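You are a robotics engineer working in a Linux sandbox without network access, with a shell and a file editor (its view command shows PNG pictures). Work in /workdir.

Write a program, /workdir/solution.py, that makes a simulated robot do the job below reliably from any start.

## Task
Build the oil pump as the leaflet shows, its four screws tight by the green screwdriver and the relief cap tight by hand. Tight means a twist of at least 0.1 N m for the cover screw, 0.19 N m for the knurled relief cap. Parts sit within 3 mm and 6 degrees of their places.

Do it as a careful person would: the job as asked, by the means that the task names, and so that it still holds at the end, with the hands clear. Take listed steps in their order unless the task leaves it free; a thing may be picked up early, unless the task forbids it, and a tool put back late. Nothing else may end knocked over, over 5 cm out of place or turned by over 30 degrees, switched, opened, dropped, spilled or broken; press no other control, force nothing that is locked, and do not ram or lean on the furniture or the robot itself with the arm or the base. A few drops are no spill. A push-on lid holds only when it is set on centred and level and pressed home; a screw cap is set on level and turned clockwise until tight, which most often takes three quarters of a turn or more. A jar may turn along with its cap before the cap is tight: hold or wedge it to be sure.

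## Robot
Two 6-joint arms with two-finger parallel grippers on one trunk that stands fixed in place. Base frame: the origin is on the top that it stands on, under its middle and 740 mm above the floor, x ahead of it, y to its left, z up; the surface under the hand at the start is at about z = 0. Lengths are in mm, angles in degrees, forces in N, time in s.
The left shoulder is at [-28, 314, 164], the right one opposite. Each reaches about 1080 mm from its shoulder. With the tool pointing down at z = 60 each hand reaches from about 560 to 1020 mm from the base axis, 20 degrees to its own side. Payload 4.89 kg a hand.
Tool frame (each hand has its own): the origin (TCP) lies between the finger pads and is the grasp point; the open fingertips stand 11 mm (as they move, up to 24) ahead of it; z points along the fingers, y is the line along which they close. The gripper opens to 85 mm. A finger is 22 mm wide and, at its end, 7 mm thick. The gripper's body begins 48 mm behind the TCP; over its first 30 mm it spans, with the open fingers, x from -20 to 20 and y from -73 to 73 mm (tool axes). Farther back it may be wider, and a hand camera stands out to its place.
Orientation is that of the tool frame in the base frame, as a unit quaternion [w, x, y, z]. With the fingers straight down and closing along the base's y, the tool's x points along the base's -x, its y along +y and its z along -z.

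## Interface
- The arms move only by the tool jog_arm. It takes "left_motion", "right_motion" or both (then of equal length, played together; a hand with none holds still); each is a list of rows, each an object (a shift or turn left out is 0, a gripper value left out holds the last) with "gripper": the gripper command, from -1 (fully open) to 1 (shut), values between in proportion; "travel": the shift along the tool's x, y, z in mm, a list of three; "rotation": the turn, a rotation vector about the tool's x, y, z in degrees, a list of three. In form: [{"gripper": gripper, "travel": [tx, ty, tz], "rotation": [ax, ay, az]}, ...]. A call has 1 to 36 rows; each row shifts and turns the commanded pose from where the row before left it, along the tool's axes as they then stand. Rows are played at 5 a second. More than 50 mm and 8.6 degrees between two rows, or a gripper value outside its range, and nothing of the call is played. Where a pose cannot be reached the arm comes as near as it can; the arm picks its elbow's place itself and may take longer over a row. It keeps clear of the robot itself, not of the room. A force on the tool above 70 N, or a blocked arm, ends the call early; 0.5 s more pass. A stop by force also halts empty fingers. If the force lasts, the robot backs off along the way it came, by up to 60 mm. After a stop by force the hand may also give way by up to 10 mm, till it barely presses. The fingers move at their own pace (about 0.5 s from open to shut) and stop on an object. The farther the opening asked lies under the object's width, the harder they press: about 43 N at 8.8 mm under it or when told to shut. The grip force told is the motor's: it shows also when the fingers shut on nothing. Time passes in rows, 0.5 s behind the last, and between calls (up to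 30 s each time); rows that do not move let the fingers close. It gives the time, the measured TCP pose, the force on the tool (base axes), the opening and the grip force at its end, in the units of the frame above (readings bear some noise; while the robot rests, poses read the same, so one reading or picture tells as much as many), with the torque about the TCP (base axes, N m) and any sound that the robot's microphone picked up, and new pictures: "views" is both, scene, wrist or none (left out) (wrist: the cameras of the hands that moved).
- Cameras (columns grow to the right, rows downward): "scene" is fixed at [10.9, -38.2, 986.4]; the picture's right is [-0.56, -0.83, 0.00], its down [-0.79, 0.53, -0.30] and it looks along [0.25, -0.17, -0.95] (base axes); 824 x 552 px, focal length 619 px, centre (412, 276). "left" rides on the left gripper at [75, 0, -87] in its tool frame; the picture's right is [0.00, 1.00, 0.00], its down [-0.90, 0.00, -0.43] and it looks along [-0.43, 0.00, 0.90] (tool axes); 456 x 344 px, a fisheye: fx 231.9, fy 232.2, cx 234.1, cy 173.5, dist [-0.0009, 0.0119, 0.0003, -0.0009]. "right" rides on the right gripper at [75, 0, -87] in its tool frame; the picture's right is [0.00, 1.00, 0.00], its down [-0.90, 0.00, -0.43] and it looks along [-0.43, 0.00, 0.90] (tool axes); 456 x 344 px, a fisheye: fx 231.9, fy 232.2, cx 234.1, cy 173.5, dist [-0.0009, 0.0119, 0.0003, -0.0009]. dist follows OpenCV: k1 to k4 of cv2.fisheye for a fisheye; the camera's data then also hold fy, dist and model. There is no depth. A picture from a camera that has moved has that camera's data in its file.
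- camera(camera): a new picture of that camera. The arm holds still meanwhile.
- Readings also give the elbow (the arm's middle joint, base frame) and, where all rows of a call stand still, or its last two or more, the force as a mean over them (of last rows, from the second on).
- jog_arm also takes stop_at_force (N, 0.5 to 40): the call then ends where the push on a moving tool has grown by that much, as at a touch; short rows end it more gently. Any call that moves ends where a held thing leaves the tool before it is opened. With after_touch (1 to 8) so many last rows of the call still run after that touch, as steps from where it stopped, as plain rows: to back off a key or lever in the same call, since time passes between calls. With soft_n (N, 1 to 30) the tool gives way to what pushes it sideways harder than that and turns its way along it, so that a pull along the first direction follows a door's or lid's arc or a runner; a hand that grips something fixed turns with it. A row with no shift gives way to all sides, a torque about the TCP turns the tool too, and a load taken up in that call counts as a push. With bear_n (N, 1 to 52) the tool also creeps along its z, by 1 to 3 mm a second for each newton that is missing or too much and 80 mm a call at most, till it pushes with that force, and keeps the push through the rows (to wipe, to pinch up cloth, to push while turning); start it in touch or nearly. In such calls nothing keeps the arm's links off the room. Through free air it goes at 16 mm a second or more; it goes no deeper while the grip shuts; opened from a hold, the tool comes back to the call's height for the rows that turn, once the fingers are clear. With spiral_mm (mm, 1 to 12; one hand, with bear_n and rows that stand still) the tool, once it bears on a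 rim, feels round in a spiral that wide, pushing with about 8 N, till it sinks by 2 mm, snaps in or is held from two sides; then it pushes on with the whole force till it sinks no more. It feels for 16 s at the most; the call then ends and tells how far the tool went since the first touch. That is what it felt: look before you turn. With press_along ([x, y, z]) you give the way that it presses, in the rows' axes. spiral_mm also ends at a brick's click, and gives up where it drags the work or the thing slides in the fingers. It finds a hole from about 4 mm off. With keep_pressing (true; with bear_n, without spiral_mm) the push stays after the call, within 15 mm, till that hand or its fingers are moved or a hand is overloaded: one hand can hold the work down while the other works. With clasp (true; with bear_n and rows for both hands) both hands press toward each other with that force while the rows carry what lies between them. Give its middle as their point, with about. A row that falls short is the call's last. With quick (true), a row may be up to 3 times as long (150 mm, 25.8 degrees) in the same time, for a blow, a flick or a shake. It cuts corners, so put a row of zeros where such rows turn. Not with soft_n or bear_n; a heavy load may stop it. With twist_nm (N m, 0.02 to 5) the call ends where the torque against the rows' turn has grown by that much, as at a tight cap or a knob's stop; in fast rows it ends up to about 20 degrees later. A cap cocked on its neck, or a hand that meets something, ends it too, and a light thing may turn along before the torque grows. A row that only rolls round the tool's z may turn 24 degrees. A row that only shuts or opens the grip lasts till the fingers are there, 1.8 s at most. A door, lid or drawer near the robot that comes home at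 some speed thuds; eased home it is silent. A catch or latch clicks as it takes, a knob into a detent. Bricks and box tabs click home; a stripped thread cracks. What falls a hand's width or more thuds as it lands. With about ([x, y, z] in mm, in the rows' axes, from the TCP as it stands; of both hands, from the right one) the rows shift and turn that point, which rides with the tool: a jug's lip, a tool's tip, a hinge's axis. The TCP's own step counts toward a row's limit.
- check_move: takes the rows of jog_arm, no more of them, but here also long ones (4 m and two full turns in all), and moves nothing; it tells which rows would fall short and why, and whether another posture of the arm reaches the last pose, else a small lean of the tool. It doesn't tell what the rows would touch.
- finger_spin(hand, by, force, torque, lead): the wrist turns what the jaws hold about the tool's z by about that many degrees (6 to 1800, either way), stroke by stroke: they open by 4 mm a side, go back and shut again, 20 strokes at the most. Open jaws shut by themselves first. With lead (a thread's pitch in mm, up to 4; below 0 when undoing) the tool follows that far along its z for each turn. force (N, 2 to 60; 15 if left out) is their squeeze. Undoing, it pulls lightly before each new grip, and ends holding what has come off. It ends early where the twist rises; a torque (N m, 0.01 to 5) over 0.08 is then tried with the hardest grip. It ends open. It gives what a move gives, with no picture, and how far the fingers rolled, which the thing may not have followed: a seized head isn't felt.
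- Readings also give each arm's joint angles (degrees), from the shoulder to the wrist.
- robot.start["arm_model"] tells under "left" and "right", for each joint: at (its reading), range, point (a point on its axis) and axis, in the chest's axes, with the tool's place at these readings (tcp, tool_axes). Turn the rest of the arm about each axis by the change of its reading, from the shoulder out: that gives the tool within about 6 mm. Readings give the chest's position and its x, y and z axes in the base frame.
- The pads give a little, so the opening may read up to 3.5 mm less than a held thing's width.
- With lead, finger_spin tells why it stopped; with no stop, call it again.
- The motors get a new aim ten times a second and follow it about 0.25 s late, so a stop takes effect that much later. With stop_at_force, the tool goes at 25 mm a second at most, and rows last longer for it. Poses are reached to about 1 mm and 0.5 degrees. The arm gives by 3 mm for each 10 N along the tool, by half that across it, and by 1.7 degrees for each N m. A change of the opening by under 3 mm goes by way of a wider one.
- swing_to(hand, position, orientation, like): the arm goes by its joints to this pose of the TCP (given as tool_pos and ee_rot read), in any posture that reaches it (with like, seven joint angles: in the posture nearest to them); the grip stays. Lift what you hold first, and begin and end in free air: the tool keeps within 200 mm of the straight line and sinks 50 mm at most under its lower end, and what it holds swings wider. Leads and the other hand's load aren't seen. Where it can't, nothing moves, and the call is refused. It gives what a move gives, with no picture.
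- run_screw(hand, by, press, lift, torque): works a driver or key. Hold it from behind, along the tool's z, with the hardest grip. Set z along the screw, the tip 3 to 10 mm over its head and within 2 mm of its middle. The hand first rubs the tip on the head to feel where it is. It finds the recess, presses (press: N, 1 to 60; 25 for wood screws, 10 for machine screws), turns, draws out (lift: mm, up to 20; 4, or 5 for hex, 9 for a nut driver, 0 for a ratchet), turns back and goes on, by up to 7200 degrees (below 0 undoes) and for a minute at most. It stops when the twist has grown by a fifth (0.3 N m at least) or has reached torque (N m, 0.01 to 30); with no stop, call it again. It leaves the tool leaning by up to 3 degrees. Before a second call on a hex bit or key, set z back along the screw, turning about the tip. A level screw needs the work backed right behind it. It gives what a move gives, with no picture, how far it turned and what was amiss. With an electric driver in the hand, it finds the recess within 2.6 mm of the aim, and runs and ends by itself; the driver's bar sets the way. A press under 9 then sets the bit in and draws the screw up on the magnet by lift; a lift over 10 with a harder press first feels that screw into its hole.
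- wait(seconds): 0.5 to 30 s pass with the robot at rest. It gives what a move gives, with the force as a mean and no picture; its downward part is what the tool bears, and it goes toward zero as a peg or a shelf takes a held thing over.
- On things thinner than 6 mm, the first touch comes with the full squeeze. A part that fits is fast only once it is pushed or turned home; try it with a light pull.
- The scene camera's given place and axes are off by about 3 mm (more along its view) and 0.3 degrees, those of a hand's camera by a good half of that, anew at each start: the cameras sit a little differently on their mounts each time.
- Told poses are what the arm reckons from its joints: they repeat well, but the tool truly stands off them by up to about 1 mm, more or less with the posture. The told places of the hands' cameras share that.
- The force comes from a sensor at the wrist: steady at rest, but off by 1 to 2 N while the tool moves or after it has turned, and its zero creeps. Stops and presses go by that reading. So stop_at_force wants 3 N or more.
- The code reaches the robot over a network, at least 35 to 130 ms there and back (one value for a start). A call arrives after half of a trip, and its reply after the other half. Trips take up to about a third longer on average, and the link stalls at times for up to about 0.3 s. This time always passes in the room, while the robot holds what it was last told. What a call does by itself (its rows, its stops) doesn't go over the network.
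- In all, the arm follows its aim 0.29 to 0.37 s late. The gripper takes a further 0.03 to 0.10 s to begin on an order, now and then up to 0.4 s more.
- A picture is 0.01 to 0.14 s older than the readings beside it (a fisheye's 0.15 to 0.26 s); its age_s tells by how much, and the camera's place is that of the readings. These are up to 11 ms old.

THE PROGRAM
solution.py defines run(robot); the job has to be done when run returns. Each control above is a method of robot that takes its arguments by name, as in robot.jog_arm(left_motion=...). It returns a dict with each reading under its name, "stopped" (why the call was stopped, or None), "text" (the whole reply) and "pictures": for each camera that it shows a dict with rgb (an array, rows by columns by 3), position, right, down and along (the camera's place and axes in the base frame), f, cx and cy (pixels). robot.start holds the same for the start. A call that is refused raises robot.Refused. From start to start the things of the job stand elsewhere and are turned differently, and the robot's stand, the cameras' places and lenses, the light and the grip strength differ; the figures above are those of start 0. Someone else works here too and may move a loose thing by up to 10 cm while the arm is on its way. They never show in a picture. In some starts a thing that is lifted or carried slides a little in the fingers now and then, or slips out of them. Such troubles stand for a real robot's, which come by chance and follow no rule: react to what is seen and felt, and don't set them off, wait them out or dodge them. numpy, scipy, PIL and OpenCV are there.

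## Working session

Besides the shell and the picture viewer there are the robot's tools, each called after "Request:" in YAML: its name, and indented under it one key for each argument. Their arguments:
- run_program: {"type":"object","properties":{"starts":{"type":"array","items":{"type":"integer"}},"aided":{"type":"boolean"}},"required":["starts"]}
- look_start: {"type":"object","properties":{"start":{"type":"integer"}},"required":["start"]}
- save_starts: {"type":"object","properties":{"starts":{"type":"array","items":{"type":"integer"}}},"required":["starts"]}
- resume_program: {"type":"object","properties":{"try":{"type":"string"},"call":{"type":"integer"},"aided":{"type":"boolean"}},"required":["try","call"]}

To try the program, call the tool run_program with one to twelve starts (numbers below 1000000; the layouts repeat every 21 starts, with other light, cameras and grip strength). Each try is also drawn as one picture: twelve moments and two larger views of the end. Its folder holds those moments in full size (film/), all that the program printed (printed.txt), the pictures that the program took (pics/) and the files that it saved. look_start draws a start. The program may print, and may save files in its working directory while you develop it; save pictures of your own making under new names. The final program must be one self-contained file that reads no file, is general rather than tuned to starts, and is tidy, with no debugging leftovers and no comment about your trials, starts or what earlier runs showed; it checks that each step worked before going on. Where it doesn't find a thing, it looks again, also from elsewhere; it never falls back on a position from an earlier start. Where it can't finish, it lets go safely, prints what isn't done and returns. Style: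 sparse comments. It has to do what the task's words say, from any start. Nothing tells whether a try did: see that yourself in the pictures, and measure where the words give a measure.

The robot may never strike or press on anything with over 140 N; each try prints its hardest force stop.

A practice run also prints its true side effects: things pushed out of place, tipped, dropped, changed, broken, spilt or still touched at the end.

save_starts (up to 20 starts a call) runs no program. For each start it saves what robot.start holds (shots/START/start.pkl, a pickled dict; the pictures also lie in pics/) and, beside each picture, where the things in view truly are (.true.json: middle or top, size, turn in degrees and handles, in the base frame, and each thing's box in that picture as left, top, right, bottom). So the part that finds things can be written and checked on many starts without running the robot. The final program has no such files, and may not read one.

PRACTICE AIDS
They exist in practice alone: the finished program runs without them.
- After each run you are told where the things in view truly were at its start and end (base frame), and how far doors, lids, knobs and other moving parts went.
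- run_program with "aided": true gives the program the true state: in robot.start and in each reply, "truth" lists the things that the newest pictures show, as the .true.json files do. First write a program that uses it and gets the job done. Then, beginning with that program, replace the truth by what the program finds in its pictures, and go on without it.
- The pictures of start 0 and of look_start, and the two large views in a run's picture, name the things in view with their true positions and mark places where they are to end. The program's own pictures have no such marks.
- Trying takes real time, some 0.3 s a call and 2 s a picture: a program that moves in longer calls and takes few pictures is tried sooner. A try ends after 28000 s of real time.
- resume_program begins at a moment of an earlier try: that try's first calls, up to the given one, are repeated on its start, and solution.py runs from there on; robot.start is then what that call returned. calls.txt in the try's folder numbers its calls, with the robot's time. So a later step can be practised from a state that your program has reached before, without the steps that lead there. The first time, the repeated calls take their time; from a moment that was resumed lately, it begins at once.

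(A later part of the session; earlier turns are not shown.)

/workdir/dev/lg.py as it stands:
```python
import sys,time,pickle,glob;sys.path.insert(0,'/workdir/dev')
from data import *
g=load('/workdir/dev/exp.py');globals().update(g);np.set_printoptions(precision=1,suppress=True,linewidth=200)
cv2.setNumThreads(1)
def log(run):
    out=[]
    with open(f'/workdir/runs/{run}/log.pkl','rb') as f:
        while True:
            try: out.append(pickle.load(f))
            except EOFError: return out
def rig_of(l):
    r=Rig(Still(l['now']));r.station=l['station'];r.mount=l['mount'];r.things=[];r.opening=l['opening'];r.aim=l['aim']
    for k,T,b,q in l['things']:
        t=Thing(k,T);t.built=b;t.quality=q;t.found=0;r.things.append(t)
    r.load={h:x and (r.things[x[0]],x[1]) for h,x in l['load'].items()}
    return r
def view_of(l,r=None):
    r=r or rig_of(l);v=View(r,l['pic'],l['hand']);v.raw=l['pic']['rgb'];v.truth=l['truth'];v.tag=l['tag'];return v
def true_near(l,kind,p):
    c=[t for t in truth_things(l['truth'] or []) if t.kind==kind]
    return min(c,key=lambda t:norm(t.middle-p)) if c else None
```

```bash
cd /workdir; cat src/65_fit.py src/70_driver.py
```

```text
# ---------------------------------------------------------------- fitting parts

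# Where a part belongs; the height of its foot when it may first touch; at which heights it may be let go.
Seat = collections.namedtuple("Seat", "kind x y z entry releases")
PUMP = ([Seat("dowel", 0, y, 16.5, 28, [16.5]) for y in (45, -45)]
        + [Seat("housing", 0, 0, 28, 57.5, [28]), Seat("drive", 0, 16, 17.5, 35, [17.5]),
           Seat("idler", 0, -16, 17.5, 35, [17.5]), Seat("cover", 0, 0, 46, 84.5, [46]),
           Seat("bush", 0, 16, 47, 84.5, [47]), Seat("bush", 0, -16, 47, 68.5, [47])]
        + [Seat("screw", x, y, 27.3, 58, [28, 33]) for x, y in SCREW_SEATS])
VALVE = [Seat("piston", 0, -92, 22, 52, [43, 47.5]), Seat("spring", 0, -92, 44, 52, [44, 47.5]),
         Seat("cap", 0, -92, 44.5, 55, [44.5])]


def sight_station(rig, view):
    """The station's pose as this view shows it."""
    built = [t for t in rig.things if t.built]
    mark = Thing("base", rig.station)
    fit_edges(mark, [view], [1, 1, 0.01, 0.01, 0.01, 0.01], built)
    return mark.T


def about(point, degrees):
    return pose(point) @ turn(Z, degrees) @ pose(-point)


def bear(rig, hand, force, twist=0.0, rows=5, **options):
    """Presses down, turning the load to and fro about its axis by twist."""
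    T = rig.aim[hand]
    swings = np.sin(np.linspace(0, 2 * np.pi, 21)[1:]) * twist
    poses = [about(carried(rig, hand).middle, a) @ T for a in swings] if twist else [T] * rows
    return rig.play(hand, poses, bear_n=force, press_along=(-T[2, :3]).tolist(), **options)


def push_home(rig, hand, seat, goal):
    """Lowers the load into its seat, feeling for the way in wherever it catches."""
    T, level = goal @ inv(rig.load[hand][1]), goal[2, 3] - rig.station[2, 3]
    above, beyond = seat.entry - level, 2.0 * (level < seat.z + 1.5)

    def short():
        return rig.tool(hand)[2, 3] - T[2, 3]

    caught = sink(rig, hand, shift(z=above + 9) @ T, 5) or sink(rig, hand, shift(z=above + 3) @ T, 1.5)
    remedies, meshings = [], [12, -24] * (seat.kind == "idler")
    for _ in range(16):
        if not caught:
            sink(rig, hand, shift(z=-beyond) @ T, 1.2)
        before = short()
        # A part that has slid in the fingers bottoms a little early.
        if before < np.clip(above - 3, 1.5, 6) or not holding(rig, hand):
            astray = norm((carried(rig, hand).T - goal)[:2, 3]) > (6 if seat.kind == "screw" else 3.2)
            return holding(rig, hand) and not astray
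        if meshings and before > above - 4:
            clear = shift(z=max(above, before) + 4)
            rig.glide(hand, clear @ T, 3)
            T = about(goal[:3, 3], meshings.pop(0)) @ T
            rig.glide(hand, clear @ T, 3)
            caught = False
            continue
        twists = [{"twist": 18}] * (seat.kind == "idler") + [{"twist": 1.5}] * (seat.kind in PLATES)
        remedies = remedies or [{}, *twists, {"spiral_mm": 3}, {"spiral_mm": 6}, None]
        remedy = remedies.pop(0)
        if remedy is None:
            break
        bear(rig, hand, 11, **remedy)
        caught = short() > before - 3
        if not caught:
            remedies = []
            if "spiral_mm" in remedy:
                T = pose([*rig.tool(hand)[:2, 3], T[2, 3]], rig.tool(hand)[:3, :3])
    return False


def reach_over(rig, part, opening, level, hands=HANDS, leans=(0,)):
    """Brings an empty hand over the part; gives it and its pose with the lowest edge of the fingers at level."""
    yaws = (90, 270) if part.kind in PLATES else range(0, 360, 15)
    balls = gripper_balls(opening)
    for lean, hand in itertools.product(leans, hands):
        tips = turn(Y, lean) @ DOWN @ shift(x=11 * np.sign(lean) * (abs(lean) > 5), z=-fingertip(opening))
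        tools = np.array([pose([*part.T[:2, 3], level]) @ turn(Z, yaw) @ tips for yaw in yaws])
        spare = spare_room(rig, hand, [(tools, balls), (shift(z=40) @ tools, balls)], [part])
        cost = norm((joints(hand, tools) - rig.q(hand)) * SWEEP) - 5 * np.minimum(spare, 8)
        T = tools[np.where(spare > 0.5, cost, np.inf).argmin()]
        if spare.max() > 0.5 and rig.way_for(hand, [T], [part]):
            rig.go(hand, raised(T, balls, max(level, part.T[2, 3] + part.length) + 16), [T], [part])
            rig.set_opening(hand, opening)
            return hand, T
    raise Setback(f"the hand cannot get over the {part.kind}")


def stands_proud(rig, part, hands=HANDS):
    """Feels by how much the top of a built part stands above where it should, after pressing it home."""
    opening = max(2 * part.solids[-1, 3] - 9, 0)
    hand, T = reach_over(rig, part, opening, part.T[2, 3] + part.length, hands, (0, 8, -8, 16, -16, 26, -26))
    sink(rig, hand, shift(z=-5) @ T, 1.5, 4)
    if rig.tool(hand)[2, 3] > T[2, 3] + 1.2:
        bear(rig, hand, 18, rows=8)
    proud = rig.tool(hand)[2, 3] - T[2, 3]
    withdraw(rig, hand, 15)
    return proud


def next_move(rig, seat):
    """A move toward filling the seat, and whether it ends there."""
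    room = Thing("room", rig.station, [slab(29, 54, 29, 100), rod(16, 44, 100, y=-92)])
    intruders = [t for t in loose(rig) if gap_to(t, [room]) < 3]
    clearing = cheapest(plan_laying(rig, part) for part in intruders)
    if clearing:
        return clearing, False
    goals = [(1.5 * i, rig.station @ shift(seat.x, seat.y, z)) for i, z in enumerate(seat.releases)]
    parts = known(rig, seat.kind)
    move = cheapest(plan_move(rig, part, goals, 10) for part in parts)
    # Pressed home in a grip from the side, a part may swivel between the pads.
    doubt = 4 * (angle(move.grip[:3, 2], -Z) > 40) + 6 * move.part.askew if move else 0
    if move and move.cost + doubt < 6:
        return move, True
    detour = cheapest(plan_standing(rig, part, goals) for part in parts)
    if move and not (detour and detour.cost < move.cost + doubt + 1):
        return move, True
    detour = detour or cheapest(plan_laying(rig, p) for p in parts) or cheapest(plan_clearing(rig, p) for p in parts)
    if not detour:
        if not any(drag_out(rig, part) for part in parts):
            survey(rig)
        raise Setback(f"the {seat.kind} cannot be reached")
    return detour, False


def install(rig, seat):
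    """Finds a part for the seat and builds it in, or brings it a step nearer to that."""
    move, direct = next_move(rig, seat)
    hand, part = move.hand, move.part
    take(rig, move)
    if not direct:
        set_down(rig, hand, move.goal)
        return False
    home = rig.station @ shift(seat.x, seat.y, seat.z)
    try:
        view = hover(rig, hand, move.goal)
        if part.kind in PLATES and rig.gap(hand) > move.width + 1.3:
            raise Setback(f"the {part.kind} sits askew in the fingers")
        if not push_home(rig, hand, seat, sight_station(rig, view) @ inv(rig.station) @ move.goal):
            raise Setback(f"the {seat.kind} does not go in")
    except Setback:
        # A part that slips out right over its seat may drop into it.
        if holding(rig, hand) or norm((carried(rig, hand).T - home)[:2, 3]) > 8:
            raise
    slipped = not holding(rig, hand)
    release(rig, hand, move.width)
    if slipped and seat.kind == "piston":
        recover(rig, part, home[:3, 3], (130,))
        if not missing(rig, "piston"):
            raise Setback("the piston has slipped out")
        rig.things.append(part)
    part.T, part.built = home, True
    # The piston is out of the fingers' reach; the spring's height vouches for it.
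    proud = 0 if seat.kind == "piston" else stands_proud(rig, part, (hand, OTHER[hand]))
    if abs(proud) > 2.8:
        part.T, part.built, part.found = shift(z=proud) @ part.T, False, np.inf
        if proud < 0 or slipped:
            recover(rig, part, part.middle, (130,))
        raise Setback(f"the {seat.kind} is not in its seat")
    return True


def tighten_cap(rig):
    cap = next(t for t in rig.things if t.kind == "cap" and t.built)
    hand, T = reach_over(rig, cap, 42, cap.T[2, 3] + 21, leans=(0, 1, -1, 2, -2, 3, -3))
    if sink(rig, hand, T, 3):
        raise Setback("the fingers do not get round the cap")
    for _ in range(5):
        reply = rig.work(hand, rig.robot.finger_spin(hand=hand, by=720, force=25, torque=0.35, lead=1.5))
        if reply["stopped"]:
            break
    withdraw(rig, hand)
    cap.T = rig.station @ shift(VALVE[-1].x, VALVE[-1].y, VALVE[-1].z - 4.2)
    return "twist" in (reply["stopped"] or "") and stands_proud(rig, cap) < 1.5


# ---------------------------------------------------------------- the screwdriver

def side_grip(from_tip, width, depth):
    return pose((depth - fingertip(width), 0, from_tip), np.column_stack([Z, -Y, X]))


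# The right hand lifts the driver by its handle; the left holds it by the collar while the right changes its grip.
HANDLE_GRIP = side_grip(170, 33, 10)
COLLAR_GRIP = turn(Z, 90) @ side_grip(114, 25, 8) @ turn(Z, 180)
REAR_GRIP = shift(z=148 + fingertip(33)) @ DOWN @ turn(Z, 180)
GAUGE_POSE = COLLAR_GRIP @ shift(x=35, z=-55)
BACK_OFF = shift(z=-85)
MEETINGS = np.array([pose(p) @ turn(Z, 186) for p in (
    (280, -300, 190), (280, -260, 190), (250, -260, 230), (280, -260, 230), (250, -260, 190))])
HEAD_LOOSE, HEAD_TIGHT = 67.5, 61.7


def wielded(rig, hand):
    """Whether the hand holds the driver in one of its working grips."""
    part, held = rig.load[hand]
    working = (HANDLE_GRIP, REAR_GRIP) if hand == "right" else (COLLAR_GRIP,)
    return part.kind == "driver" and any(norm((G @ held)[:3, 3]) < 45 and norm(rotvec(G @ held)) < 20 for G in working)


def held_from_behind(rig):
    return rig.load["right"] and abs(rig.load["right"][1][2, 2]) > 0.7


def plan_fetching(rig, driver):
    rolls = np.array([turn(Z, a) for a in (0, 8, -8, 16, -16)])
    picks = driver.T @ rolls @ HANDLE_GRIP
    for opening in (50, 43):
        spare = access(rig, "right", picks, 33, opening, driver, rise=CRUISE + 6)
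        if spare.max() > 0.8 and rig.way_for("right", [picks[spare.argmax()]], [driver], opening):
            cost = np.where(spare > 0.8, 3 / (1 + np.abs(spare)) + mistrust(rig, "right", picks) + 0.2 * np.arange(5), 99)
            return Move(0, driver, "right", 33, opening, HANDLE_GRIP, rolls[cost.argmin()], None)
    return None


def fetch_driver(rig):
    """Takes the driver by its handle; where the right hand cannot, the driver or a neighbour is moved first."""
    plans = (plan_clearing, plan_laying) if rig.driver_home is None else (plan_laying, plan_clearing)
    for _ in range(4):
        driver = max(known(rig, "driver"), key=lambda t: t.quality)
        move = plan_fetching(rig, driver) or plans[0](rig, driver) or plans[1](rig, driver)
        if not move:
            if drag_out(rig, driver):
                continue
            break
        try:
            take(rig, move)
        finally:
            if rig.load[move.hand] and move.part is driver and rig.driver_home is None:
                rig.driver_home = driver.T
        if move.goal is None:
            return
        set_down(rig, move.hand, move.goal)
    survey(rig)
    raise Setback("the driver cannot be reached")


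def go_to_meeting(rig):
    """Holds the driver upright where both hands can get at it."""
    holder = "right" if rig.load["right"] else "left"
    driver, held = rig.load[holder]
    poses = {"right": [HANDLE_GRIP, HANDLE_GRIP @ BACK_OFF, REAR_GRIP, REAR_GRIP @ BACK_OFF],
             "left": [COLLAR_GRIP, COLLAR_GRIP @ BACK_OFF, GAUGE_POSE]}
    checks = {h: [(MEETINGS @ G, rig.hand_balls(h, 60, (driver, inv(G)))) for G in poses[h]] for h in HANDS}
    spare = np.minimum(*(spare_room(rig, h, checks[h]) for h in HANDS))
    rig.meeting = np.argmax(np.minimum(spare, 15) - [9 * rig.missed_meetings[i] for i in range(len(spare))])
    rig.go(holder, MEETINGS[rig.meeting] @ inv(held))


def sight_driver(rig, hand):
    """Corrects the driver's pose in the other hand by a picture from this one."""
    holder = OTHER[hand]
    view, driver = unmasked(snap(rig, hand)), carried(rig, holder)
    if not holding(rig, holder):
        raise Setback("the driver has slipped out")
    others = [fingers(rig, side) for side in HANDS]
    pivot = rig.tool(holder) @ shift(z=fingertip(rig.gap(holder)) - 12)
    steps = list(itertools.product(range(-8, 9, 2), range(-12, 13, 2), np.arange(-9, 9.1, 1)))
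    moves = np.array([pivot @ shift(x, 0, z) @ turn(Y, a) @ inv(pivot) for x, z, a in steps])
    driver.T = moves[np.argmax(support(driver, view, moves, others) - 0.003 * norm(np.array(steps)))] @ driver.T
    fit_edges(driver, [view], [2, 0.01, 2, 0.01, 2, 0.01], others, pivot)
    rig.load[holder] = driver, inv(rig.tool(holder)) @ driver.T


def face_driver(rig, hand, grip, opening):
    """Brings an empty hand to where it can go in for that grip, while the other one holds still."""
    T = carried(rig, OTHER[hand]).T @ grip @ BACK_OFF
    rig.set_opening(hand, opening)
    if norm((T - rig.tool(hand))[:3, 3]) < 70 and norm(rotvec(inv(T) @ rig.tool(hand))) < 15:
        rig.glide(hand, T)
    elif not rig.travel(hand, joints(hand, T)[0], 400):
        rig.missed_meetings[rig.meeting] += 1
        raise Setback("no free way to the driver")
    if grip is not REAR_GRIP:
        sight_driver(rig, hand)


def hand_over(rig, hand, grip, width):
    """The hand takes the driver from the other one."""
    giver = OTHER[hand]
    face_driver(rig, hand, grip, width + 27)
    driver = rig.load[giver][0]
    try:
        rig.glide(hand, driver.T @ grip @ shift(z=-65), 10)
        if sink(rig, hand, driver.T @ grip, 4):
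            raise Setback("the fingers met the driver")
        grasp(rig, hand, driver, grip, width)
    except Setback:
        giver = hand
        raise
    finally:
        rig.load[giver] = None
        rig.set_opening(giver, 60)
        rig.line(giver, rig.aim[giver] @ BACK_OFF, 15)
    rig.glide(hand, MEETINGS[rig.meeting] @ inv(rig.load[hand][1]), 10)


def roll_to(rig, hand, roll):
    way = roll - rig.q(hand)[5]
    rig.run_to(hand, [rig.aim[hand] @ turn(Z, a) for a in np.linspace(0, way, int(abs(way) / 8) + 2)[1:]])


def gauge_tip(rig):
    """Measures how the driver sits in the right hand, turning it before the left camera; tells if it sits true."""
    face_driver(rig, "left", COLLAR_GRIP, 85)
    driver, held = rig.load["right"]
    rig.glide("left", driver.T @ GAUGE_POSE)
    facing, shots = rig.q("right")[5], []
    for roll in (-135, -45, 45, 135):
        roll_to(rig, "right", roll)
        shots.append((unmasked(snap(rig, "left")), rig.tool("right")))
    roll_to(rig, "right", facing)
    shaft = Thing("driver", pose(), SHAPES["driver"][:3])
    for width in (5, 4, 3, 2, 2, 2):
        fits = []
        for view, tool in shots:
            shaft.T = tool @ held
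            fit_edges(shaft, [view], [3, 3, 3, 2, 2, 0.01], frame=shaft.T, widths=(width, width, 2, 1.5, 1.2, 1))
            off = inv(held) @ inv(tool) @ shaft.T
            fits.append([*off[:3, 3], *rotvec(off)])
        held = held @ nudge(np.mean(fits, 0) * [1.5, 1.5, 1, 1.5, 1.5, 0])
    rig.load["right"] = driver, held
    tip = (REAR_GRIP @ held)[:3, 3]
    return norm(tip[:2]) < 3.5 and abs(tip[2]) < 6


def wield_driver(rig):
    """Gets the driver into the right hand, held true from behind, and learns where its tip is."""
    if not any(rig.load.values()):
        fetch_driver(rig)
    go_to_meeting(rig)
    true = held_from_behind(rig) and gauge_tip(rig)
    for _ in range(2):
        if not true:
            if rig.load["right"]:
                hand_over(rig, "left", COLLAR_GRIP, 25)
            hand_over(rig, "right", REAR_GRIP, 33)
            true = gauge_tip(rig)
    rig.park("left")


def return_driver(rig):
    if held_from_behind(rig) or rig.load["left"]:
        go_to_meeting(rig)
        if rig.load["right"]:
            hand_over(rig, "left", COLLAR_GRIP, 25)
        hand_over(rig, "right", HANDLE_GRIP, 33)
        sight_driver(rig, "left")
        rig.park("left")
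    if not rig.load["right"]:
        fetch_driver(rig)
    set_down(rig, "right", rig.driver_home)
    driver, home = known(rig, "driver")[0], Thing("driver", rig.driver_home)
    return norm(driver.middle - home.middle) < 30 and angle(driver.axis, home.axis) < 18


def screwing_pose(rig, tip):
    """The most upright tool pose that puts the driver's tip there and leaves the arm room to turn and sway."""
    def leaning(lean):
        return np.array([turn(Z, a) @ turn(Y, lean) @ turn(Z, -a) for a in range(0, 360, 30 if lean else 360)])

    rolls = np.array([turn(Z, a) @ DOWN @ pose(-rig.load["right"][1][:3, 3]) for a in range(0, 360, 20)])
    options = []
    for lean in (0, 1.5, 2.5, 3.5, 4.5):
        for L in leaning(lean):
            q = joints("right", pose(tip) @ L @ leaning(1.5)[::2, None] @ rolls)
            spare = np.sort(rig.clearance("right", q, gripper_balls(33), other=None).reshape(-1, len(rolls)))[:, 2].min()
            options.append((min(spare, 3) - lean + 0.01 * spare, L))
        if max(worth for worth, _ in options) >= 3 - lean:
            break
    tools = pose(tip) @ max(options, key=lambda option: option[0])[1] @ rolls
    return tools[np.nan_to_num(np.abs(joints("right", tools)[:, 5] + 10), nan=999).argmin()]


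def tighten_screw(rig, x, y, attempt):
    def tip():
        return carry(inv(station), carried(rig, "right").T[:3, 3]) - [x, y, 0]

    wield_driver(rig)
    head = np.array([x, y, HEAD_LOOSE])
    T = screwing_pose(rig, carry(rig.station, head))
    station = sight_station(rig, hover(rig, "right", T @ rig.load["right"][1]))
    aside = carry(turn(Z, 120 * attempt), 1.0 * X) * (attempt > 1)
    T = pose(carry(station, head) - carry(rig.station, head) + aside) @ T
    if not sink(rig, "right", shift(z=12) @ T, 4):
        sink(rig, "right", shift(z=-10) @ T, 1.2, 4)
    stopped = "the bit has missed the head"
    if HEAD_TIGHT - 2.5 < tip()[2] < HEAD_LOOSE + 6:
        rig.line("right", shift(z=tip()[2] - HEAD_LOOSE + 6) @ T, 3)
        for _ in range(6):
            stopped = rig.work("right", rig.robot.run_screw(hand="right", by=3600, press=10, lift=4, torque=0.25))["stopped"]
            if stopped or norm(tip()[:2]) > 7:
                break
    # A driver that has slid up in the fingers makes the head seem lower than it is.
    home = -12 < tip()[2] - HEAD_TIGHT < 2.2 and norm(tip()[:2]) < 8
    withdraw(rig, "right")
    if not (home and "twist" in (stopped or "")):
        raise Setback("the screw is not known to be tight: " + (stopped or "the driver has shifted"))
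    return True
```

```bash
cd /workdir; export OMP_NUM_THREADS=1; cat src/[1-7]*.py > solution.py; python3 -m pyflakes solution.py 2>&1 | head; awk 'length>130{print FILENAME": "FNR": "length}' solution.py; grep -n "DEBUG\|print(" solution.py; cat dev/dry.py | head -60; cat exps/drop.py; cat dev/log.py
```

```text
python3.13: No module named pyflakes
solution.py: 1406: 131
2479:            print("setback:", trouble)
2500:    print("not done: " + "; ".join(name for name, _ in todo) if todo else "the pump is built")
"""kinematic dry run: no vision, no contact"""
import sys,os;sys.path.insert(0,'/workdir/dev')
from t_plan import *
import t_plan
class Dry:
    class Refused(Exception): pass
    def __init__(s,start):
        s.start=start;s.now={k:v for k,v in start.items() if k not in('pictures','truth')};s.now['stopped']=None;s.now['text']='';s.width={h:0 for h in HANDS}
        r=Rig(s);s.T={h:r.tool(h) for h in HANDS};s.calls=0
    def reply(s,dt=0.5):
        s.now=dict(s.now);s.now['time']+=dt;s.calls+=1;return s.now
    def jog_arm(s,left_motion=None,right_motion=None,**k):
        h,rows=('left',left_motion) if left_motion else('right',right_motion)
        s.now=dict(s.now);s.now['stopped']=None
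        for row in rows:
            T=s.T[h]@pose(row['travel'])@turn(row['rotation']);q=joints(h,T)[0]
            if not np.isfinite(q).all(): print('UNREACHABLE',h,T[:3,3],s.now[h+'_joint angles']);break
            s.T[h]=T;s.now[h+'_joint angles']=list(np.insert(q,2,0))
        x,y,z,w=Rotation.from_matrix(s.T[h][:3,:3]).as_quat();s.now[h+'_ee_rot']=[w,x,y,z];s.now[h+'_tool_pos']=list(s.T[h][:3,3])
        s.now[h+'_finger_gap']=max((1-rows[-1]['gripper'])*42.5,s.width[h] if rows[-1]['gripper']>.99 else 0)
        return s.reply(.5+.2*len(rows))
    def run_screw(s,**k):
        s.jog_arm(right_motion=[dict(gripper=1,travel=[0,0,6],rotation=[0,0,0])]);return dict(s.reply(),stopped='the twist has grown',text='turned: 1900')
    def finger_spin(s,**k): return dict(s.reply(),stopped='the twist has grown',text='fingers rolled: 1000')
G=g
def dry(n,edit=None,which=lambda name:True):
    r0=scene(n);rob=Dry(r0.robot.start);r=Rig(rob);r.station=r0.station;r.things=r0.things
    for t in r.things: t.quality=.7;t.found=0
    if edit: edit(r)
    og=G['grasp']
    def gr(rig,h,p,grip,w): rob.width[h]=w;og(rig,h,p,grip,w)
    ot=G['take'];out=[]
    def tk(rig,m):
        if m.cost>3 or m.part.kind=="driver" and m.goal is not None: out.append('%s(%d) %s c%.1f w%d p%d->%d'%(m.part.kind,angle(m.part.axis,Z),m.hand[0],m.cost,m.width,angle(m.grip[:3,2],-Z),angle(m.goal[:3,2],Z)))
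        ot(rig,m)
    osp=G['stands_proud'];osc=G['screwing_pose']
    def sp(rig,part,*a):
        v=osp(rig,part,*a)
        if v==0: out.append('nofeel '+part.kind)
        return 0
    def sc(rig,tip):
        T=osc(rig,tip)
        if angle(T[:3,2],-Z)>.5: out.append('lean %.1f'%angle(T[:3,2],-Z))
        return T
    def rec(rig,part,*a):
        if part.kind=='driver': part.T=resting(part,pose(part.middle*[1,1,0]),turn(Z,heading(part.axis))@turn(Y,86.5))
        part.T=shift(z=-lowest(part))@part.T
    osk=G['sink']
    def sk(rig,h,T,*a,**k):
        if h=='right' and held_from_behind(rig) and rig.load[h][0].kind=='driver': T=shift(z=max(0,61.5-(T@rig.load[h][1])[2,3]))@T
        return osk(rig,h,T,*a,**k)
    patch=dict(sink=sk,grasp=gr,take=tk,stands_proud=sp,screwing_pose=sc,snap=lambda rig,h:None,still_there=lambda *a:True,fit_edges=lambda *a,**k:None,unmasked=lambda v:v,support=lambda t,v,m,o:np.zeros(len(m)),recover=rec,survey=lambda rig:None)
    old={k:G[k] for k in patch};G.update(patch);t0=time.time()
    try:
        for name,act in steps()[1:]:
            if not which(name): continue
            if name.startswith('fit') and not any(t.kind==name.split()[2] for t in loose(r)):
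                s=act.__defaults__[0];t=Thing(s.kind,r.station@shift(s.x,s.y,s.z));t.built=True;r.things.append(t);continue
            if not persist(r,act,6): out.append('FAILED '+name)
        persist(r,stand_down,2)


# dev only: lets each part fall once at a random moment of its carrying, to exercise the recoveries
FUSE=[None];DROPS=collections.Counter();RNG=[None];SEED=1
def _armed(r,rig,h,p,g,w):
    n=3 if p.kind=='driver' else sum(t.kind==p.kind and t.built for t in rig.things)+1
    if p.kind=='screw': n=min(n,3)
    if DROPS[p.kind]<n and FUSE[0] is None or p.kind!='driver':
        FUSE[0]=(int(RNG[0].integers(3,260)) if p.kind=='driver' else int(RNG[0].integers(2,36))) if DROPS[p.kind]<n else None
traced('grasp',_armed)
def fusing(robot):
    orig=robot.jog_arm
    def jog(**k):
        h='left' if 'left_motion' in k else 'right';rows=k[h+'_motion'];rig=RIG[0]
        if rig.load[h] and not rig.load[OTHER[h]] and FUSE[0] is not None and 'bear_n' not in k and rows[0]['gripper']>.99 and rig.gap(h)>3:
            if len(rows)>FUSE[0]:
                n,FUSE[0]=FUSE[0],None;kind=rig.load[h][0].kind;DROPS[kind]+=1
                if n:
                    r=orig(**{**k,h+'_motion':rows[:n]})
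                    if r['stopped']: return r
                orig(**{h+'_motion':[dict(gripper=1-min(rig.gap(h)+(30 if kind=='driver' else 14),85)/42.5)]*5})
                r=dict(orig(**{h+'_motion':[dict(gripper=1)]*3}));r['stopped']='test drop';rig.read(r)
                note(rig,'DROP',kind,load_at(rig,h),'gap',rig.gap(h))
                return r
            FUSE[0]-=len(rows)
        return orig(**k)
    robot.jog_arm=jog
def mock_screw(rig):
    wield_driver(rig)
    T=screwing_pose(rig,carry(rig.station,[20,43,HEAD_LOOSE]));hover(rig,'right',T@rig.load['right'][1])
    return True
traced('drag_out',lambda r,rig,p:note(rig,'DRAGGED',p.kind,r),lambda rig,p:note(rig,'DRAG',p.kind,rel(rig,p.middle),'tilt %d'%angle(p.axis,Z)))
def _run(robot):
    rig=Rig(robot);fusing(robot);RNG[0]=np.random.default_rng([SEED,int(abs(robot.start['pictures']['scene']['rgb'].astype(int).sum()))])
    todo=[s for s in steps() if not s[0].startswith('tighten')];i=[n for n,_ in todo].index('put the screwdriver back')
    todo.insert(i,('mock screw',lambda rig,_:mock_screw(rig)));skip=False
    for name,act in todo:
        if skip and name.split()[0]=='fit' and name.split()[2] not in('piston','spring','cap'): continue
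        try: ok=persist(rig,act,7)
        except KeyboardInterrupt: ok=False
        if not ok:
            _print('FAILED',name);note(rig,'FAILED',name);skip=skip or 'housing' in name or 'cover' in name
            try: persist(rig,lambda rig,_:tidy_up(rig) or True,2)
            except KeyboardInterrupt: pass
        if rig.now['time']>4300: _print('time out');break
    FUSE[0]=None;persist(rig,stand_down,2);_print('drops',dict(DROPS))
def print(*a,**k):
    if RIG and not k:
        note(RIG[0],'!!',*a)
        if 'test drop' not in str(a): _print('[%d]'%RIG[0].now['time'],str(a[-1])[:60])
    else: _print(*a,**k)


import re,pickle,time,sys,traceback,zlib
np.set_printoptions(precision=1,suppress=True,linewidth=220)
NAMES={'dowel pin':'dowel','gear housing':'housing','long-shafted drive gear':'drive','black idler gear':'idler','pump cover':'cover','bronze bush':'bush','relief piston':'piston','relief spring':'spring','cover screw':'screw','knurled relief cap':'cap','green cross screwdriver':'driver'}
LOG=[];T00=time.time();RIG=[]
def state(rig):
    return dict(now={k:v for k,v in rig.now.items() if k not in('pictures','truth')},station=rig.station,mount=dict(rig.mount),opening=dict(rig.opening),aim=dict(rig.aim),
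      things=[(t.kind,t.T.copy(),t.built,getattr(t,'quality',0)) for t in rig.things],home=rig.driver_home,call=NC[0],
      load={h:l and (rig.things.index(l[0]) if l[0] in rig.things else -1,l[1].copy()) for h,l in rig.load.items()})
def snap(rig,hand):
    rig.read(rig.robot.wait(seconds=0.5)); o=rig.robot.camera(camera=hand); p=o['pictures'][hand]; rig.truth=o.get('truth')
    tag=sys._getframe(1).f_code.co_name
    if tag=='look': tag='/'.join(f.name for f in traceback.extract_stack()[-6:-3] if not f.name.startswith(('<','w')))
    with open('log.pkl','ab') as f: pickle.dump(dict(pic=p,hand=hand,truth=rig.truth,tag=tag,**state(rig)),f)
    LOG.append(tag)
    return View(rig,p,hand)
def true_of(rig,kind,near):
    c=[t for t in (getattr(rig,'truth',None) or []) if NAMES.get(t['name'])==kind]
    if not c: return 'unseen'
    t=min(c,key=lambda t:norm(t['centre']-near)); return 'true-belief %s tilt %s'%(t['centre']-near,t['tilt'])
def note(rig,*a):
    with open('trace.txt','a') as f: print('[%d p%d c%d]'%(rig.now['time'],len(LOG),NC[0]),*a,file=f)
_print=print
def print(*a,**k):
    if RIG and not k:
        STREAK[0]+=1
        if STREAK[0]>6: raise KeyboardInterrupt
    if RIG and not k: note(RIG[0],'!!',*a); a=('[%d]'%RIG[0].now['time'],)+tuple(str(x)[:110] for x in a)
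    _print(*a,**k)
NC=[0];STREAK=[0]
_persist=persist
def persist(*a,**k):
    STREAK[0]=0;return _persist(*a,**k)
def traced(name,after=None,before=None):
    f=globals()[name]
    def w(*a,**k):
        if before: before(*a,**k)
        r=f(*a,**k)
        if after: after(r,*a,**k)
        return r
    globals()[name]=w
def count_calls(robot):
    for n in('jog_arm','camera','wait','run_screw','finger_spin','swing_to','check_move'):
        def mk(f):
            def g(*a,**k): NC[0]+=1; return f(*a,**k)
            return g
        setattr(robot,n,mk(getattr(robot,n)))
_init=Rig.__init__
def _i(self,robot):
    if hasattr(robot,'jog_arm'): count_calls(robot)
    _init(self,robot); RIG[:]=[self]
Rig.__init__=_i
def extra(rig):
    out=[l for l in rig.now['text'].split('\n') if not l.startswith(('left','right','chest','time','stops so','head pan'))]
    return '; '.join(re.sub(r'stopped in row (\d+) \(\w+ hand\)',r'row \1',l).split('; the commanded')[0].replace('the force on the tool changed by as much as was asked','touch') for l in out)
def rel(rig,p): return carry(inv(rig.station),p)
def load_at(rig,h): return rel(rig,(rig.tool(h)@rig.load[h][1])[:3,3]) if rig.load[h] else 'tool %s'%rel(rig,rig.tool(h)[:3,3])
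def held6(rig,h,g):
    o=g@rig.load[h][1]; return o[:3,3],rotvec(o)
def held_off(rig,h):
    if not rig.load[h]: return ''
    return min((held6(rig,h,g) for g in(HANDLE_GRIP,COLLAR_GRIP,REAR_GRIP)),key=lambda o:norm(o[0]))
traced('take',before=lambda rig,m:note(rig,'TAKE',m.part.kind,rel(rig,m.part.middle),'tilt %d'%angle(m.part.axis,Z),m.hand,'cost %.1f w%d/%d pitch %d'%(m.cost,m.width,m.opening,angle(m.grip[:3,2],-Z)),'to',m.goal is not None and rel(rig,m.goal[:3,3]),m.goal is not None and int(angle(m.goal[:3,2],Z))))
traced('still_there',lambda r,rig,v,p:note(rig,'  there',r,true_of(rig,p.kind,p.middle)))
traced('grasp',lambda r,rig,h,p,g,w:note(rig,'  gap',rig.gap(h),'off',(rig.load[h][1]@g)[:3,3]))
traced('hover',lambda r,rig,h,g:note(rig,'  hover',rig.load[h][0].kind,'gap',rig.gap(h),true_of(rig,rig.load[h][0].kind,rig.load[h][0].middle)))
traced('sight_station',lambda r,rig,v:note(rig,'  station',(inv(rig.station)@r)[:3,3]))
traced('sink',lambda r,rig,h,T,*a,**k:(r or rig.load[h] and a[0]<1.3) and note(rig,'  sink',load_at(rig,h),extra(rig)))
traced('bear',lambda r,rig,h,*a,**k:note(rig,'  bear',a,k,load_at(rig,h),extra(rig)))
traced('stands_proud',lambda r,rig,p,*a:note(rig,'  proud',p.kind,'%.1f'%r))
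traced('install',lambda r,rig,s:r and note(rig,'DONE',s.kind))
traced('search',lambda r,rig,p,reach:note(rig,'searched',rel(rig,p),reach,[(t.kind,rel(rig,t.middle).round().tolist(),int(angle(t.axis,Z)),round(float(t.quality),2)) for t in loose(rig) if t.found==rig.now['time']]))
traced('survey',lambda r,rig:note(rig,'survey',rig.station[:3,3],'extra',dict(collections.Counter(t.kind for t in rig.things if t.kind in COUNTS)-collections.Counter(COUNTS)),'missing',dict(collections.Counter(COUNTS)-collections.Counter(t.kind for t in rig.things)),'real %d'%(time.time()-T00)))
traced('sight_driver',lambda r,rig,h:note(rig,'  sighted by',h,held_off(rig,OTHER[h]),true_of(rig,'driver',rig.load[OTHER[h]][0].middle)))
traced('hand_over',lambda r,rig,h,*a:note(rig,'HANDED to',h,held_off(rig,h),rig.gap(h)))
traced('gauge_tip',lambda r,rig:note(rig,'GAUGED',r,held_off(rig,'right')))
traced('screwing_pose',lambda r,rig,tip:note(rig,'SCREW',rel(rig,tip),'lean %.1f'%angle(r[:3,2],-Z),joints('right',r)[0]))
traced('tighten_screw',lambda r,rig,*a:note(rig,'TIGHT',a))
traced('return_driver',lambda r,rig:note(rig,'RETURNED',r))
traced('tighten_cap',lambda r,rig:note(rig,'CAP',r))
_work=Rig.work
def _w(self,h,reply):
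    _work(self,h,reply); note(self,'  work',load_at(self,h),'lean %.1f q6 %d gap %.1f'%(angle(self.tool(h)[:3,2],-Z),self.q(h)[5],self.gap(h)),extra(self)); return reply
Rig.work=_w
_follow=Rig.follow
def _f(self,h,path):
    ok=_follow(self,h,path)
    if not ok: note(self,'BALKED',h,extra(self),self.q(h),np.round(path[-1]),self.q(OTHER[h]))
    return ok
Rig.follow=_f
_run=run
def run(robot):
    try: _run(robot)
    except KeyboardInterrupt: _print('aborted')
    except Exception: _print(traceback.format_exc()[-900:])
    note(RIG[0],'END real %d'%(time.time()-T00))
```

```bash
cd /workdir; export OMP_NUM_THREADS=1; time python3 dev/dry.py 0 14 18 2>&1 | tail -30; cat /tmp/t3.py; ls runs | tail -5
```

```text
0 cpu 35 sim 859 calls 498 ['drive(76) r c11.2 w12 p47->0', 'screw(0) r c4.6 w11 p24->0', 'piston(90) r c11.7 w14 p59->0']
14 cpu 30 sim 807 calls 487 ['housing(0) r c3.0 w58 p11->0', 'drive(107) l c20.4 w37 p119->89', 'drive(90) r c5.5 w12 p36->0', 'screw(0) r c3.2 w11 p11->0', 'lean 1.5']
18 cpu 54 sim 955 calls 520 ['bush(0) r c5.0 w25 p23->0', 'screw(0) r c3.3 w11 p11->0', 'screw(0) r c3.4 w11 p11->0', 'screw(0) r c3.6 w11 p11->0', 'screw(0) r c3.6 w11 p12->0', 'lean 3.5', 'lean 2.5', 'piston(90) r c14.9 w14 p68->0']
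import sys;sys.path.insert(0,'/workdir/dev')
from lg import *
def test(L,sel):
    r=rig_of(L[sel[-1]]);ls=[L[i] for i in sel]
    nxt=rig_of(L[min(sel[-1]+1,len(L)-1)]);r.station=nxt.station;r.mount=nxt.mount;r.things=[t for t in fixed(nxt) if not t.built]+[t for t in r.things if t.built]
    vs=[view_of(l) for l in ls]
    for v in vs: v.T=v.told@r.mount[v.hand]
    om=g['missing'];pass
    t0=time.time();discover(r,vs,*(MAT_CORNERS+r.station[:2,3]));g['missing']=om
    C=collections.Counter(t.kind for t in r.things if t.kind in COUNTS)
    print('  extra',dict(C-collections.Counter(COUNTS)),'missing',dict(collections.Counter(COUNTS)-C),'%.0fs'%(time.time()-t0))
    tr=[t for l in ls for t in truth_things(l['truth'] or [])]
    for t in loose(r):
        d=min([norm(t.middle-u.middle) for u in tr if u.kind==t.kind],default=999)
        if d>5: print('   WRONG',t.kind,carry(inv(r.station),t.middle),int(angle(t.axis,Z)),'%.2f'%t.quality,int(d))
for run in sys.argv[1:]:
    L=log(run);groups=[]
    for i,l in enumerate(L):
        if 'survey' in l['tag']:
            if groups and groups[-1][-1]==i-1: groups[-1].append(i)
            else: groups.append([i])
    for sel in groups[:1]:
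        print(run,sel[0],len(sel));test(L,sel)
033_start2
033_start41
033_start47
033_start50
033_start9
real	2m1.093s
user	2m0.886s
sys	0m0.124s
```

```bash
cd /workdir; export OMP_NUM_THREADS=1; sed -n 1406p solution.py; time python3 /tmp/t3.py $(ls runs | grep ^033_ | head -12) 2>&1 | tail -40
```

```text
        known = cv2.polylines(np.zeros(view.shape, np.uint8), list(np.int32(dashes[ways @ way > 0.95] * 16)), False, 1, 3, shift=4)
033_start0 8 27
  extra {} missing {} 32s
033_start10 8 27
  extra {} missing {} 24s
   WRONG driver [ 186.4 -190.6   10.6] 85 0.57 5
033_start12 8 31
  extra {} missing {} 31s
   WRONG driver [ 162.5 -246.2   10.5] 85 0.60 5
033_start14 8 31
  extra {} missing {} 27s
033_start16 8 29
  extra {} missing {} 24s
033_start18 8 31
  extra {} missing {} 29s
   WRONG driver [ 130.6 -252.6   10.6] 85 0.64 5
033_start19 8 29
  extra {} missing {} 31s
033_start2 8 29
  extra {} missing {} 24s
033_start41 8 26
  extra {} missing {} 28s
   WRONG driver [ 135.9 -253.2   10.7] 85 0.63 5
033_start47 8 29
  extra {} missing {} 30s
033_start50 8 31
  extra {'piston': 2} missing {'idler': 1} 37s
   WRONG piston [ 57.2 -72.7   6.8] 90 0.46 249
   WRONG piston [ 57.7 -84.1  11. ] 0 0.22 242
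033_start9 8 28
  extra {} missing {} 31s
real	5m52.274s
user	5m49.163s
sys	0m2.578s
```

```bash
cd /workdir; export OMP_NUM_THREADS=1; head -5 runs/033_start50/trace.txt; cat dev/lg.py; cat dev/data.py | head -60; diff <(cat /tmp/src_033/53_find.py) src/53_find.py | head -150
```

```text
[228 p39 c129] survey [ 299.8 -587.9    0. ] extra {'piston': 2} missing {'idler': 1} real 534
[228 p39 c129] TAKE dowel [ -40.1 -172.5   24.5] tilt 0 right cost 0.9 w8/24 pitch 0 to [ 0.  45.  16.5] 0
[268 p40 c135]   there True true-belief [0.1 0.3 0.5] tilt 0
[273 p40 c138]   gap 8.1 off [0.6 0.  0.9]
[280 p41 c143]   hover dowel gap 8.1 true-belief [ 0.5 -0.  -0.2] tilt 0
import sys,time,pickle,glob;sys.path.insert(0,'/workdir/dev')
from data import *
g=load('/workdir/dev/exp.py');globals().update(g);np.set_printoptions(precision=1,suppress=True,linewidth=200)
cv2.setNumThreads(1)
def log(run):
    out=[]
    with open(f'/workdir/runs/{run}/log.pkl','rb') as f:
        while True:
            try: out.append(pickle.load(f))
            except EOFError: return out
def rig_of(l):
    r=Rig(Still(l['now']));r.station=l['station'];r.mount=l['mount'];r.things=[];r.opening=l['opening'];r.aim=l['aim']
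    for k,T,b,q in l['things']:
        t=Thing(k,T);t.built=b;t.quality=q;t.found=0;r.things.append(t)
    r.load={h:x and (r.things[x[0]],x[1]) for h,x in l['load'].items()}
    return r
def view_of(l,r=None):
    r=r or rig_of(l);v=View(r,l['pic'],l['hand']);v.raw=l['pic']['rgb'];v.truth=l['truth'];v.tag=l['tag'];return v
def true_near(l,kind,p):
    c=[t for t in truth_things(l['truth'] or []) if t.kind==kind]
    return min(c,key=lambda t:norm(t.middle-p)) if c else None
import pickle,sys,numpy as np
sys.path.insert(0,'/workdir/dev')
from sheet import *
from off import *
SETS={12:'020_start12',0:'021_start0',4:'021_start4',14:'021_start14',16:'021_start16',18:'021_start18',19:'021_start19'}
def data(n): return pickle.load(open(f'/workdir/runs/{SETS[n]}/data.pkl','rb'))
class Still:
    def __init__(s,now): s.start=now
def views_of(g,d,sel=lambda l:True,mount=None):
    out=[]
    for l in d['log']:
        if not sel(l): continue
        r=g['Rig'](Still(l['now']))
        if mount: r.mount=mount
        v=g['View'](r,l['pic'],l['hand']); v.raw=l["pic"]["rgb"]; v.tag=l['tag']; v.truth=l['truth']; v.now=l['now']; out.append(v)
    return out
ST={12:(300,-387),0:(300,-187),4:(300,-487),14:(250,-587),16:(250,-487),18:(250,-437),19:(300,-187)}
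def overlay(g,v,things,centre=None,half=60,s=4,others=()):
    c=v.project(np.array(centre if centre is not None else things[0].middle));x0,y0=np.round(c).astype(int)-half
    M=np.array([[s,0,(-x0+.5)*s-.5],[0,s,(-y0+.5)*s-.5]],float)
    im=cv2.warpAffine(bright(v.raw),M,(2*half*s,2*half*s),flags=cv2.INTER_CUBIC)
    for t in things:
        p,_=g['edges'](t,v.eye,others)
        for u in v.project(p)@M[:,:2].T+M[:,2]:
            cv2.circle(im,(int(round(u[0])),int(round(u[1]))),0 if s<3 else 1,(255,0,255),-1)
    return im
201a202,207
> def colour_match(rig, views, part, reach=0.0):
>     """How well the colours in the views bear the part out, within reach of where it is thought to be."""
>     others = [t for t in loose(rig) if t is not part]
>     return match(rig, views, part.kind, part.middle, reach, pose(R=part.T[:3, :3])[None], [lowest(part)], others).quality
> 
> 
221a228,236
> def depth(things, points):
>     """How deep points lie in the table or in the things, their bores aside."""
>     deepest = -points[..., 2]
>     for thing in things:
>         beside = [norm(carry(inv(thing.T), points)[..., :2] - hole[:2]) - hole[3] for hole in HOLES.get(thing.kind, ())]
>         deepest = np.maximum(deepest, np.min([-thing.distance(points), *beside], 0))
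>     return deepest
> 
> 
223,228c238,258
<     """How deep the part reaches into what is built or fixed, their bores aside."""
<     skin, depth = carry(part.T, part.skin(4)) + lift * Z, 0.0
<     for thing in (t for t in rig.things if t.built or t.kind in MARKS):
<         beside = [norm(carry(inv(thing.T), skin)[:, :2] - hole[:2]) - hole[3] for hole in HOLES.get(thing.kind, ())]
<         depth = max(depth, np.min([-thing.distance(skin), *beside], 0).max())
<     return depth
---
>     """How deep the part reaches into what is built or fixed."""
>     return max(depth([t for t in rig.things if t.built or t.kind in MARKS], carry(part.T, part.skin(4)) + lift * Z).max(), 0)
> 
> 
> def openness(views, T):
>     """How plainly the views show the cap's mouth at the foot of this pose."""
>     rim_and_bore = carry(T, np.multiply.outer((13, 8), rim(rod(1, 0, 0), 0.3)[0]))
>     total = 0
>     for view in views:
>         outer, inner = tints(view.sample(view.rgb, view.project(rim_and_bore)))[..., 0]
>         total += max(dot(unit(T[:3, 3] - view.eye), T[:3, 2]) - 0.25, 0) * (np.median(np.abs(outer - inner)) - 0.25)
>     return total
> 
> 
> def settle(rig, views, part):
>     """Lifts a newly found part out of what it rests on, and tells the cap's ends apart."""
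>     part.T = shift(z=next((z for z in np.arange(0, 3.1, 0.5) if sunk(rig, part, z) < 0.4), 0)) @ part.T
>     if part.kind == "cap":
>         part.T = max(part.T, part.T @ shift(z=part.length) @ DOWN, key=lambda T: openness(views, T))
>     part.found = rig.now["time"]
>     return part
251,253c281,282
<     part.T = shift(z=next((z for z in np.arange(0, 3.1, 0.5) if sunk(rig, part, z) < 0.4), 0)) @ part.T
<     part.found, part.askew = rig.now["time"], askew
<     return part
---
>     part.askew = askew
>     return settle(rig, views, part)
284c313,314
<             found += [p for p in matches(rig, views, kind, seed, others) if p.distance(seed) < 12 and p.quality > 0.15]
---
>             found += [p for p in matches(rig, views, kind, seed, others)
>                       if p.distance(seed) < max(12, 0.6 * p.radius) and p.quality > 0.15]
317,318c347
<     seen = match(rig, near, "driver", driver.middle, 0, pose(R=driver.T[:3, :3])[None], [lowest(driver)], loose(rig))
<     driver.quality, driver.found = seen.quality, rig.now["time"]
---
>     driver.quality, driver.found = colour_match(rig, near, driver), rig.now["time"]
352c381
< def seeds(rig, views, low, high, others, look=None):
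---
> def seeds(rig, views, low, high, others):
355c384
<     maps = [cv2.GaussianBlur(votes(rig, views, plane, others, look), (0, 0), 0.8) + 0.2 * bool(look) for plane in planes]
---
>     maps = [cv2.GaussianBlur(votes(rig, views, plane, others), (0, 0), 0.8) for plane in planes]
365,378d393
< def hunt(rig, views, kind, low, high):
<     """A lost part that hardly stands out from its ground, as a list of one or none; its edges have to show."""
<     found = []
<     for seed, _ in seeds(rig, views, low, high, loose(rig), LOOKS[kind][len(LOOKS[kind]) // 2])[:14]:
<         near = best_views(views, seed)
<         for part in matches(rig, near, kind, seed, loose(rig)) if len(near) > 2 else ():
<             if part.quality > -0.15 and gap_to(part, loose(rig) + [POLE]) > -4:
<                 part = polish(rig, near, part, loose(rig))
<                 outline = np.mean([support(part, view, pose()[None], rig.things) for view in near])
<                 if outline > 0.13 and sunk(rig, part) < 2.5 and not afloat(rig, part):
<                     found.append((part.quality + 3 * outline - 0.15 * part.askew, part))
<     return [part for _, part in sorted(found, key=lambda f: f[0])[-1:]]
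< 
< 
391,430d405
< 
< 
< def discover(rig, views, low, high):
<     """Adds the parts that the views show between two corners and that are not yet known."""
<     if missing(rig, "driver"):
<         rig.things += find_driver(rig, views, low - 100, high + 100)
<     if missing(rig, "driver") and "driver" in rig.lost:
<         rig.things += find_driver(rig, [trusting(rig, view) for view in views], low - 100, high + 100, trace_leaning, 200)
<     for kind, place in SOCKETS:
<         part = Thing(kind, rig.station @ pose(place))
<         near = best_views(views, part.middle)
<         inside = (low < part.middle[:2]).all() and (part.middle[:2] < high).all()
<         if inside and len(near) > 1 and all(t.distance(part.middle) > 3 for t in loose(rig)):
<             part = match(rig, near, kind, part.middle, 1, pose()[None], [part.T[2, 3]], loose(rig))
<             if part.quality > -0.2:
<                 rig.things.append(polish(rig, near, part, loose(rig)))
<     for _ in range(2):
<         count = len(rig.things)
<         for seed, area in seeds(rig, views, low, high, loose(rig)):
<             near, others = best_views(views, seed), [t for t in loose(rig) if t.distance(seed) < 170]
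<             patch = lattice(seed[:2] - 2, seed[:2] + 2.1, 1.0, seed[2])
<             known, odds = sum((evidence(rig, v, patch, others).mean((1, 2)) for v in near), np.zeros(2))
<             part = identify(rig, near, seed, area, others) if known > 1.3 and odds > 0.35 * known else None
<             if part:
<                 rig.things.append(part)
<         if len(rig.things) == count:
<             break
<     for kind in rig.lost:
<         if missing(rig, kind) and kind != "driver":
<             rig.things += hunt(rig, views, kind, low, high)
<     # Upright bare steel mirrors the mat and shows only faintly.
<     for kind in ("dowel", "piston"):
<         faint = []
<         for seed, area in seeds(rig, views, low, high, loose(rig)) if missing(rig, kind) else ():
<             near = best_views(views, seed)
<             if len(near) > 2 and area < 500:
<                 part = match(rig, near, kind, seed, 9, pose()[None], support_levels(rig, seed, 0)[-1:], loose(rig))
<                 if part.quality > -0.2 and gap_to(part, rig.things) > 0.5:
<                     faint.append(polish(rig, near, part, loose(rig)))
<         rig.things += sorted(faint, key=lambda part: part.quality)[-1:]
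```

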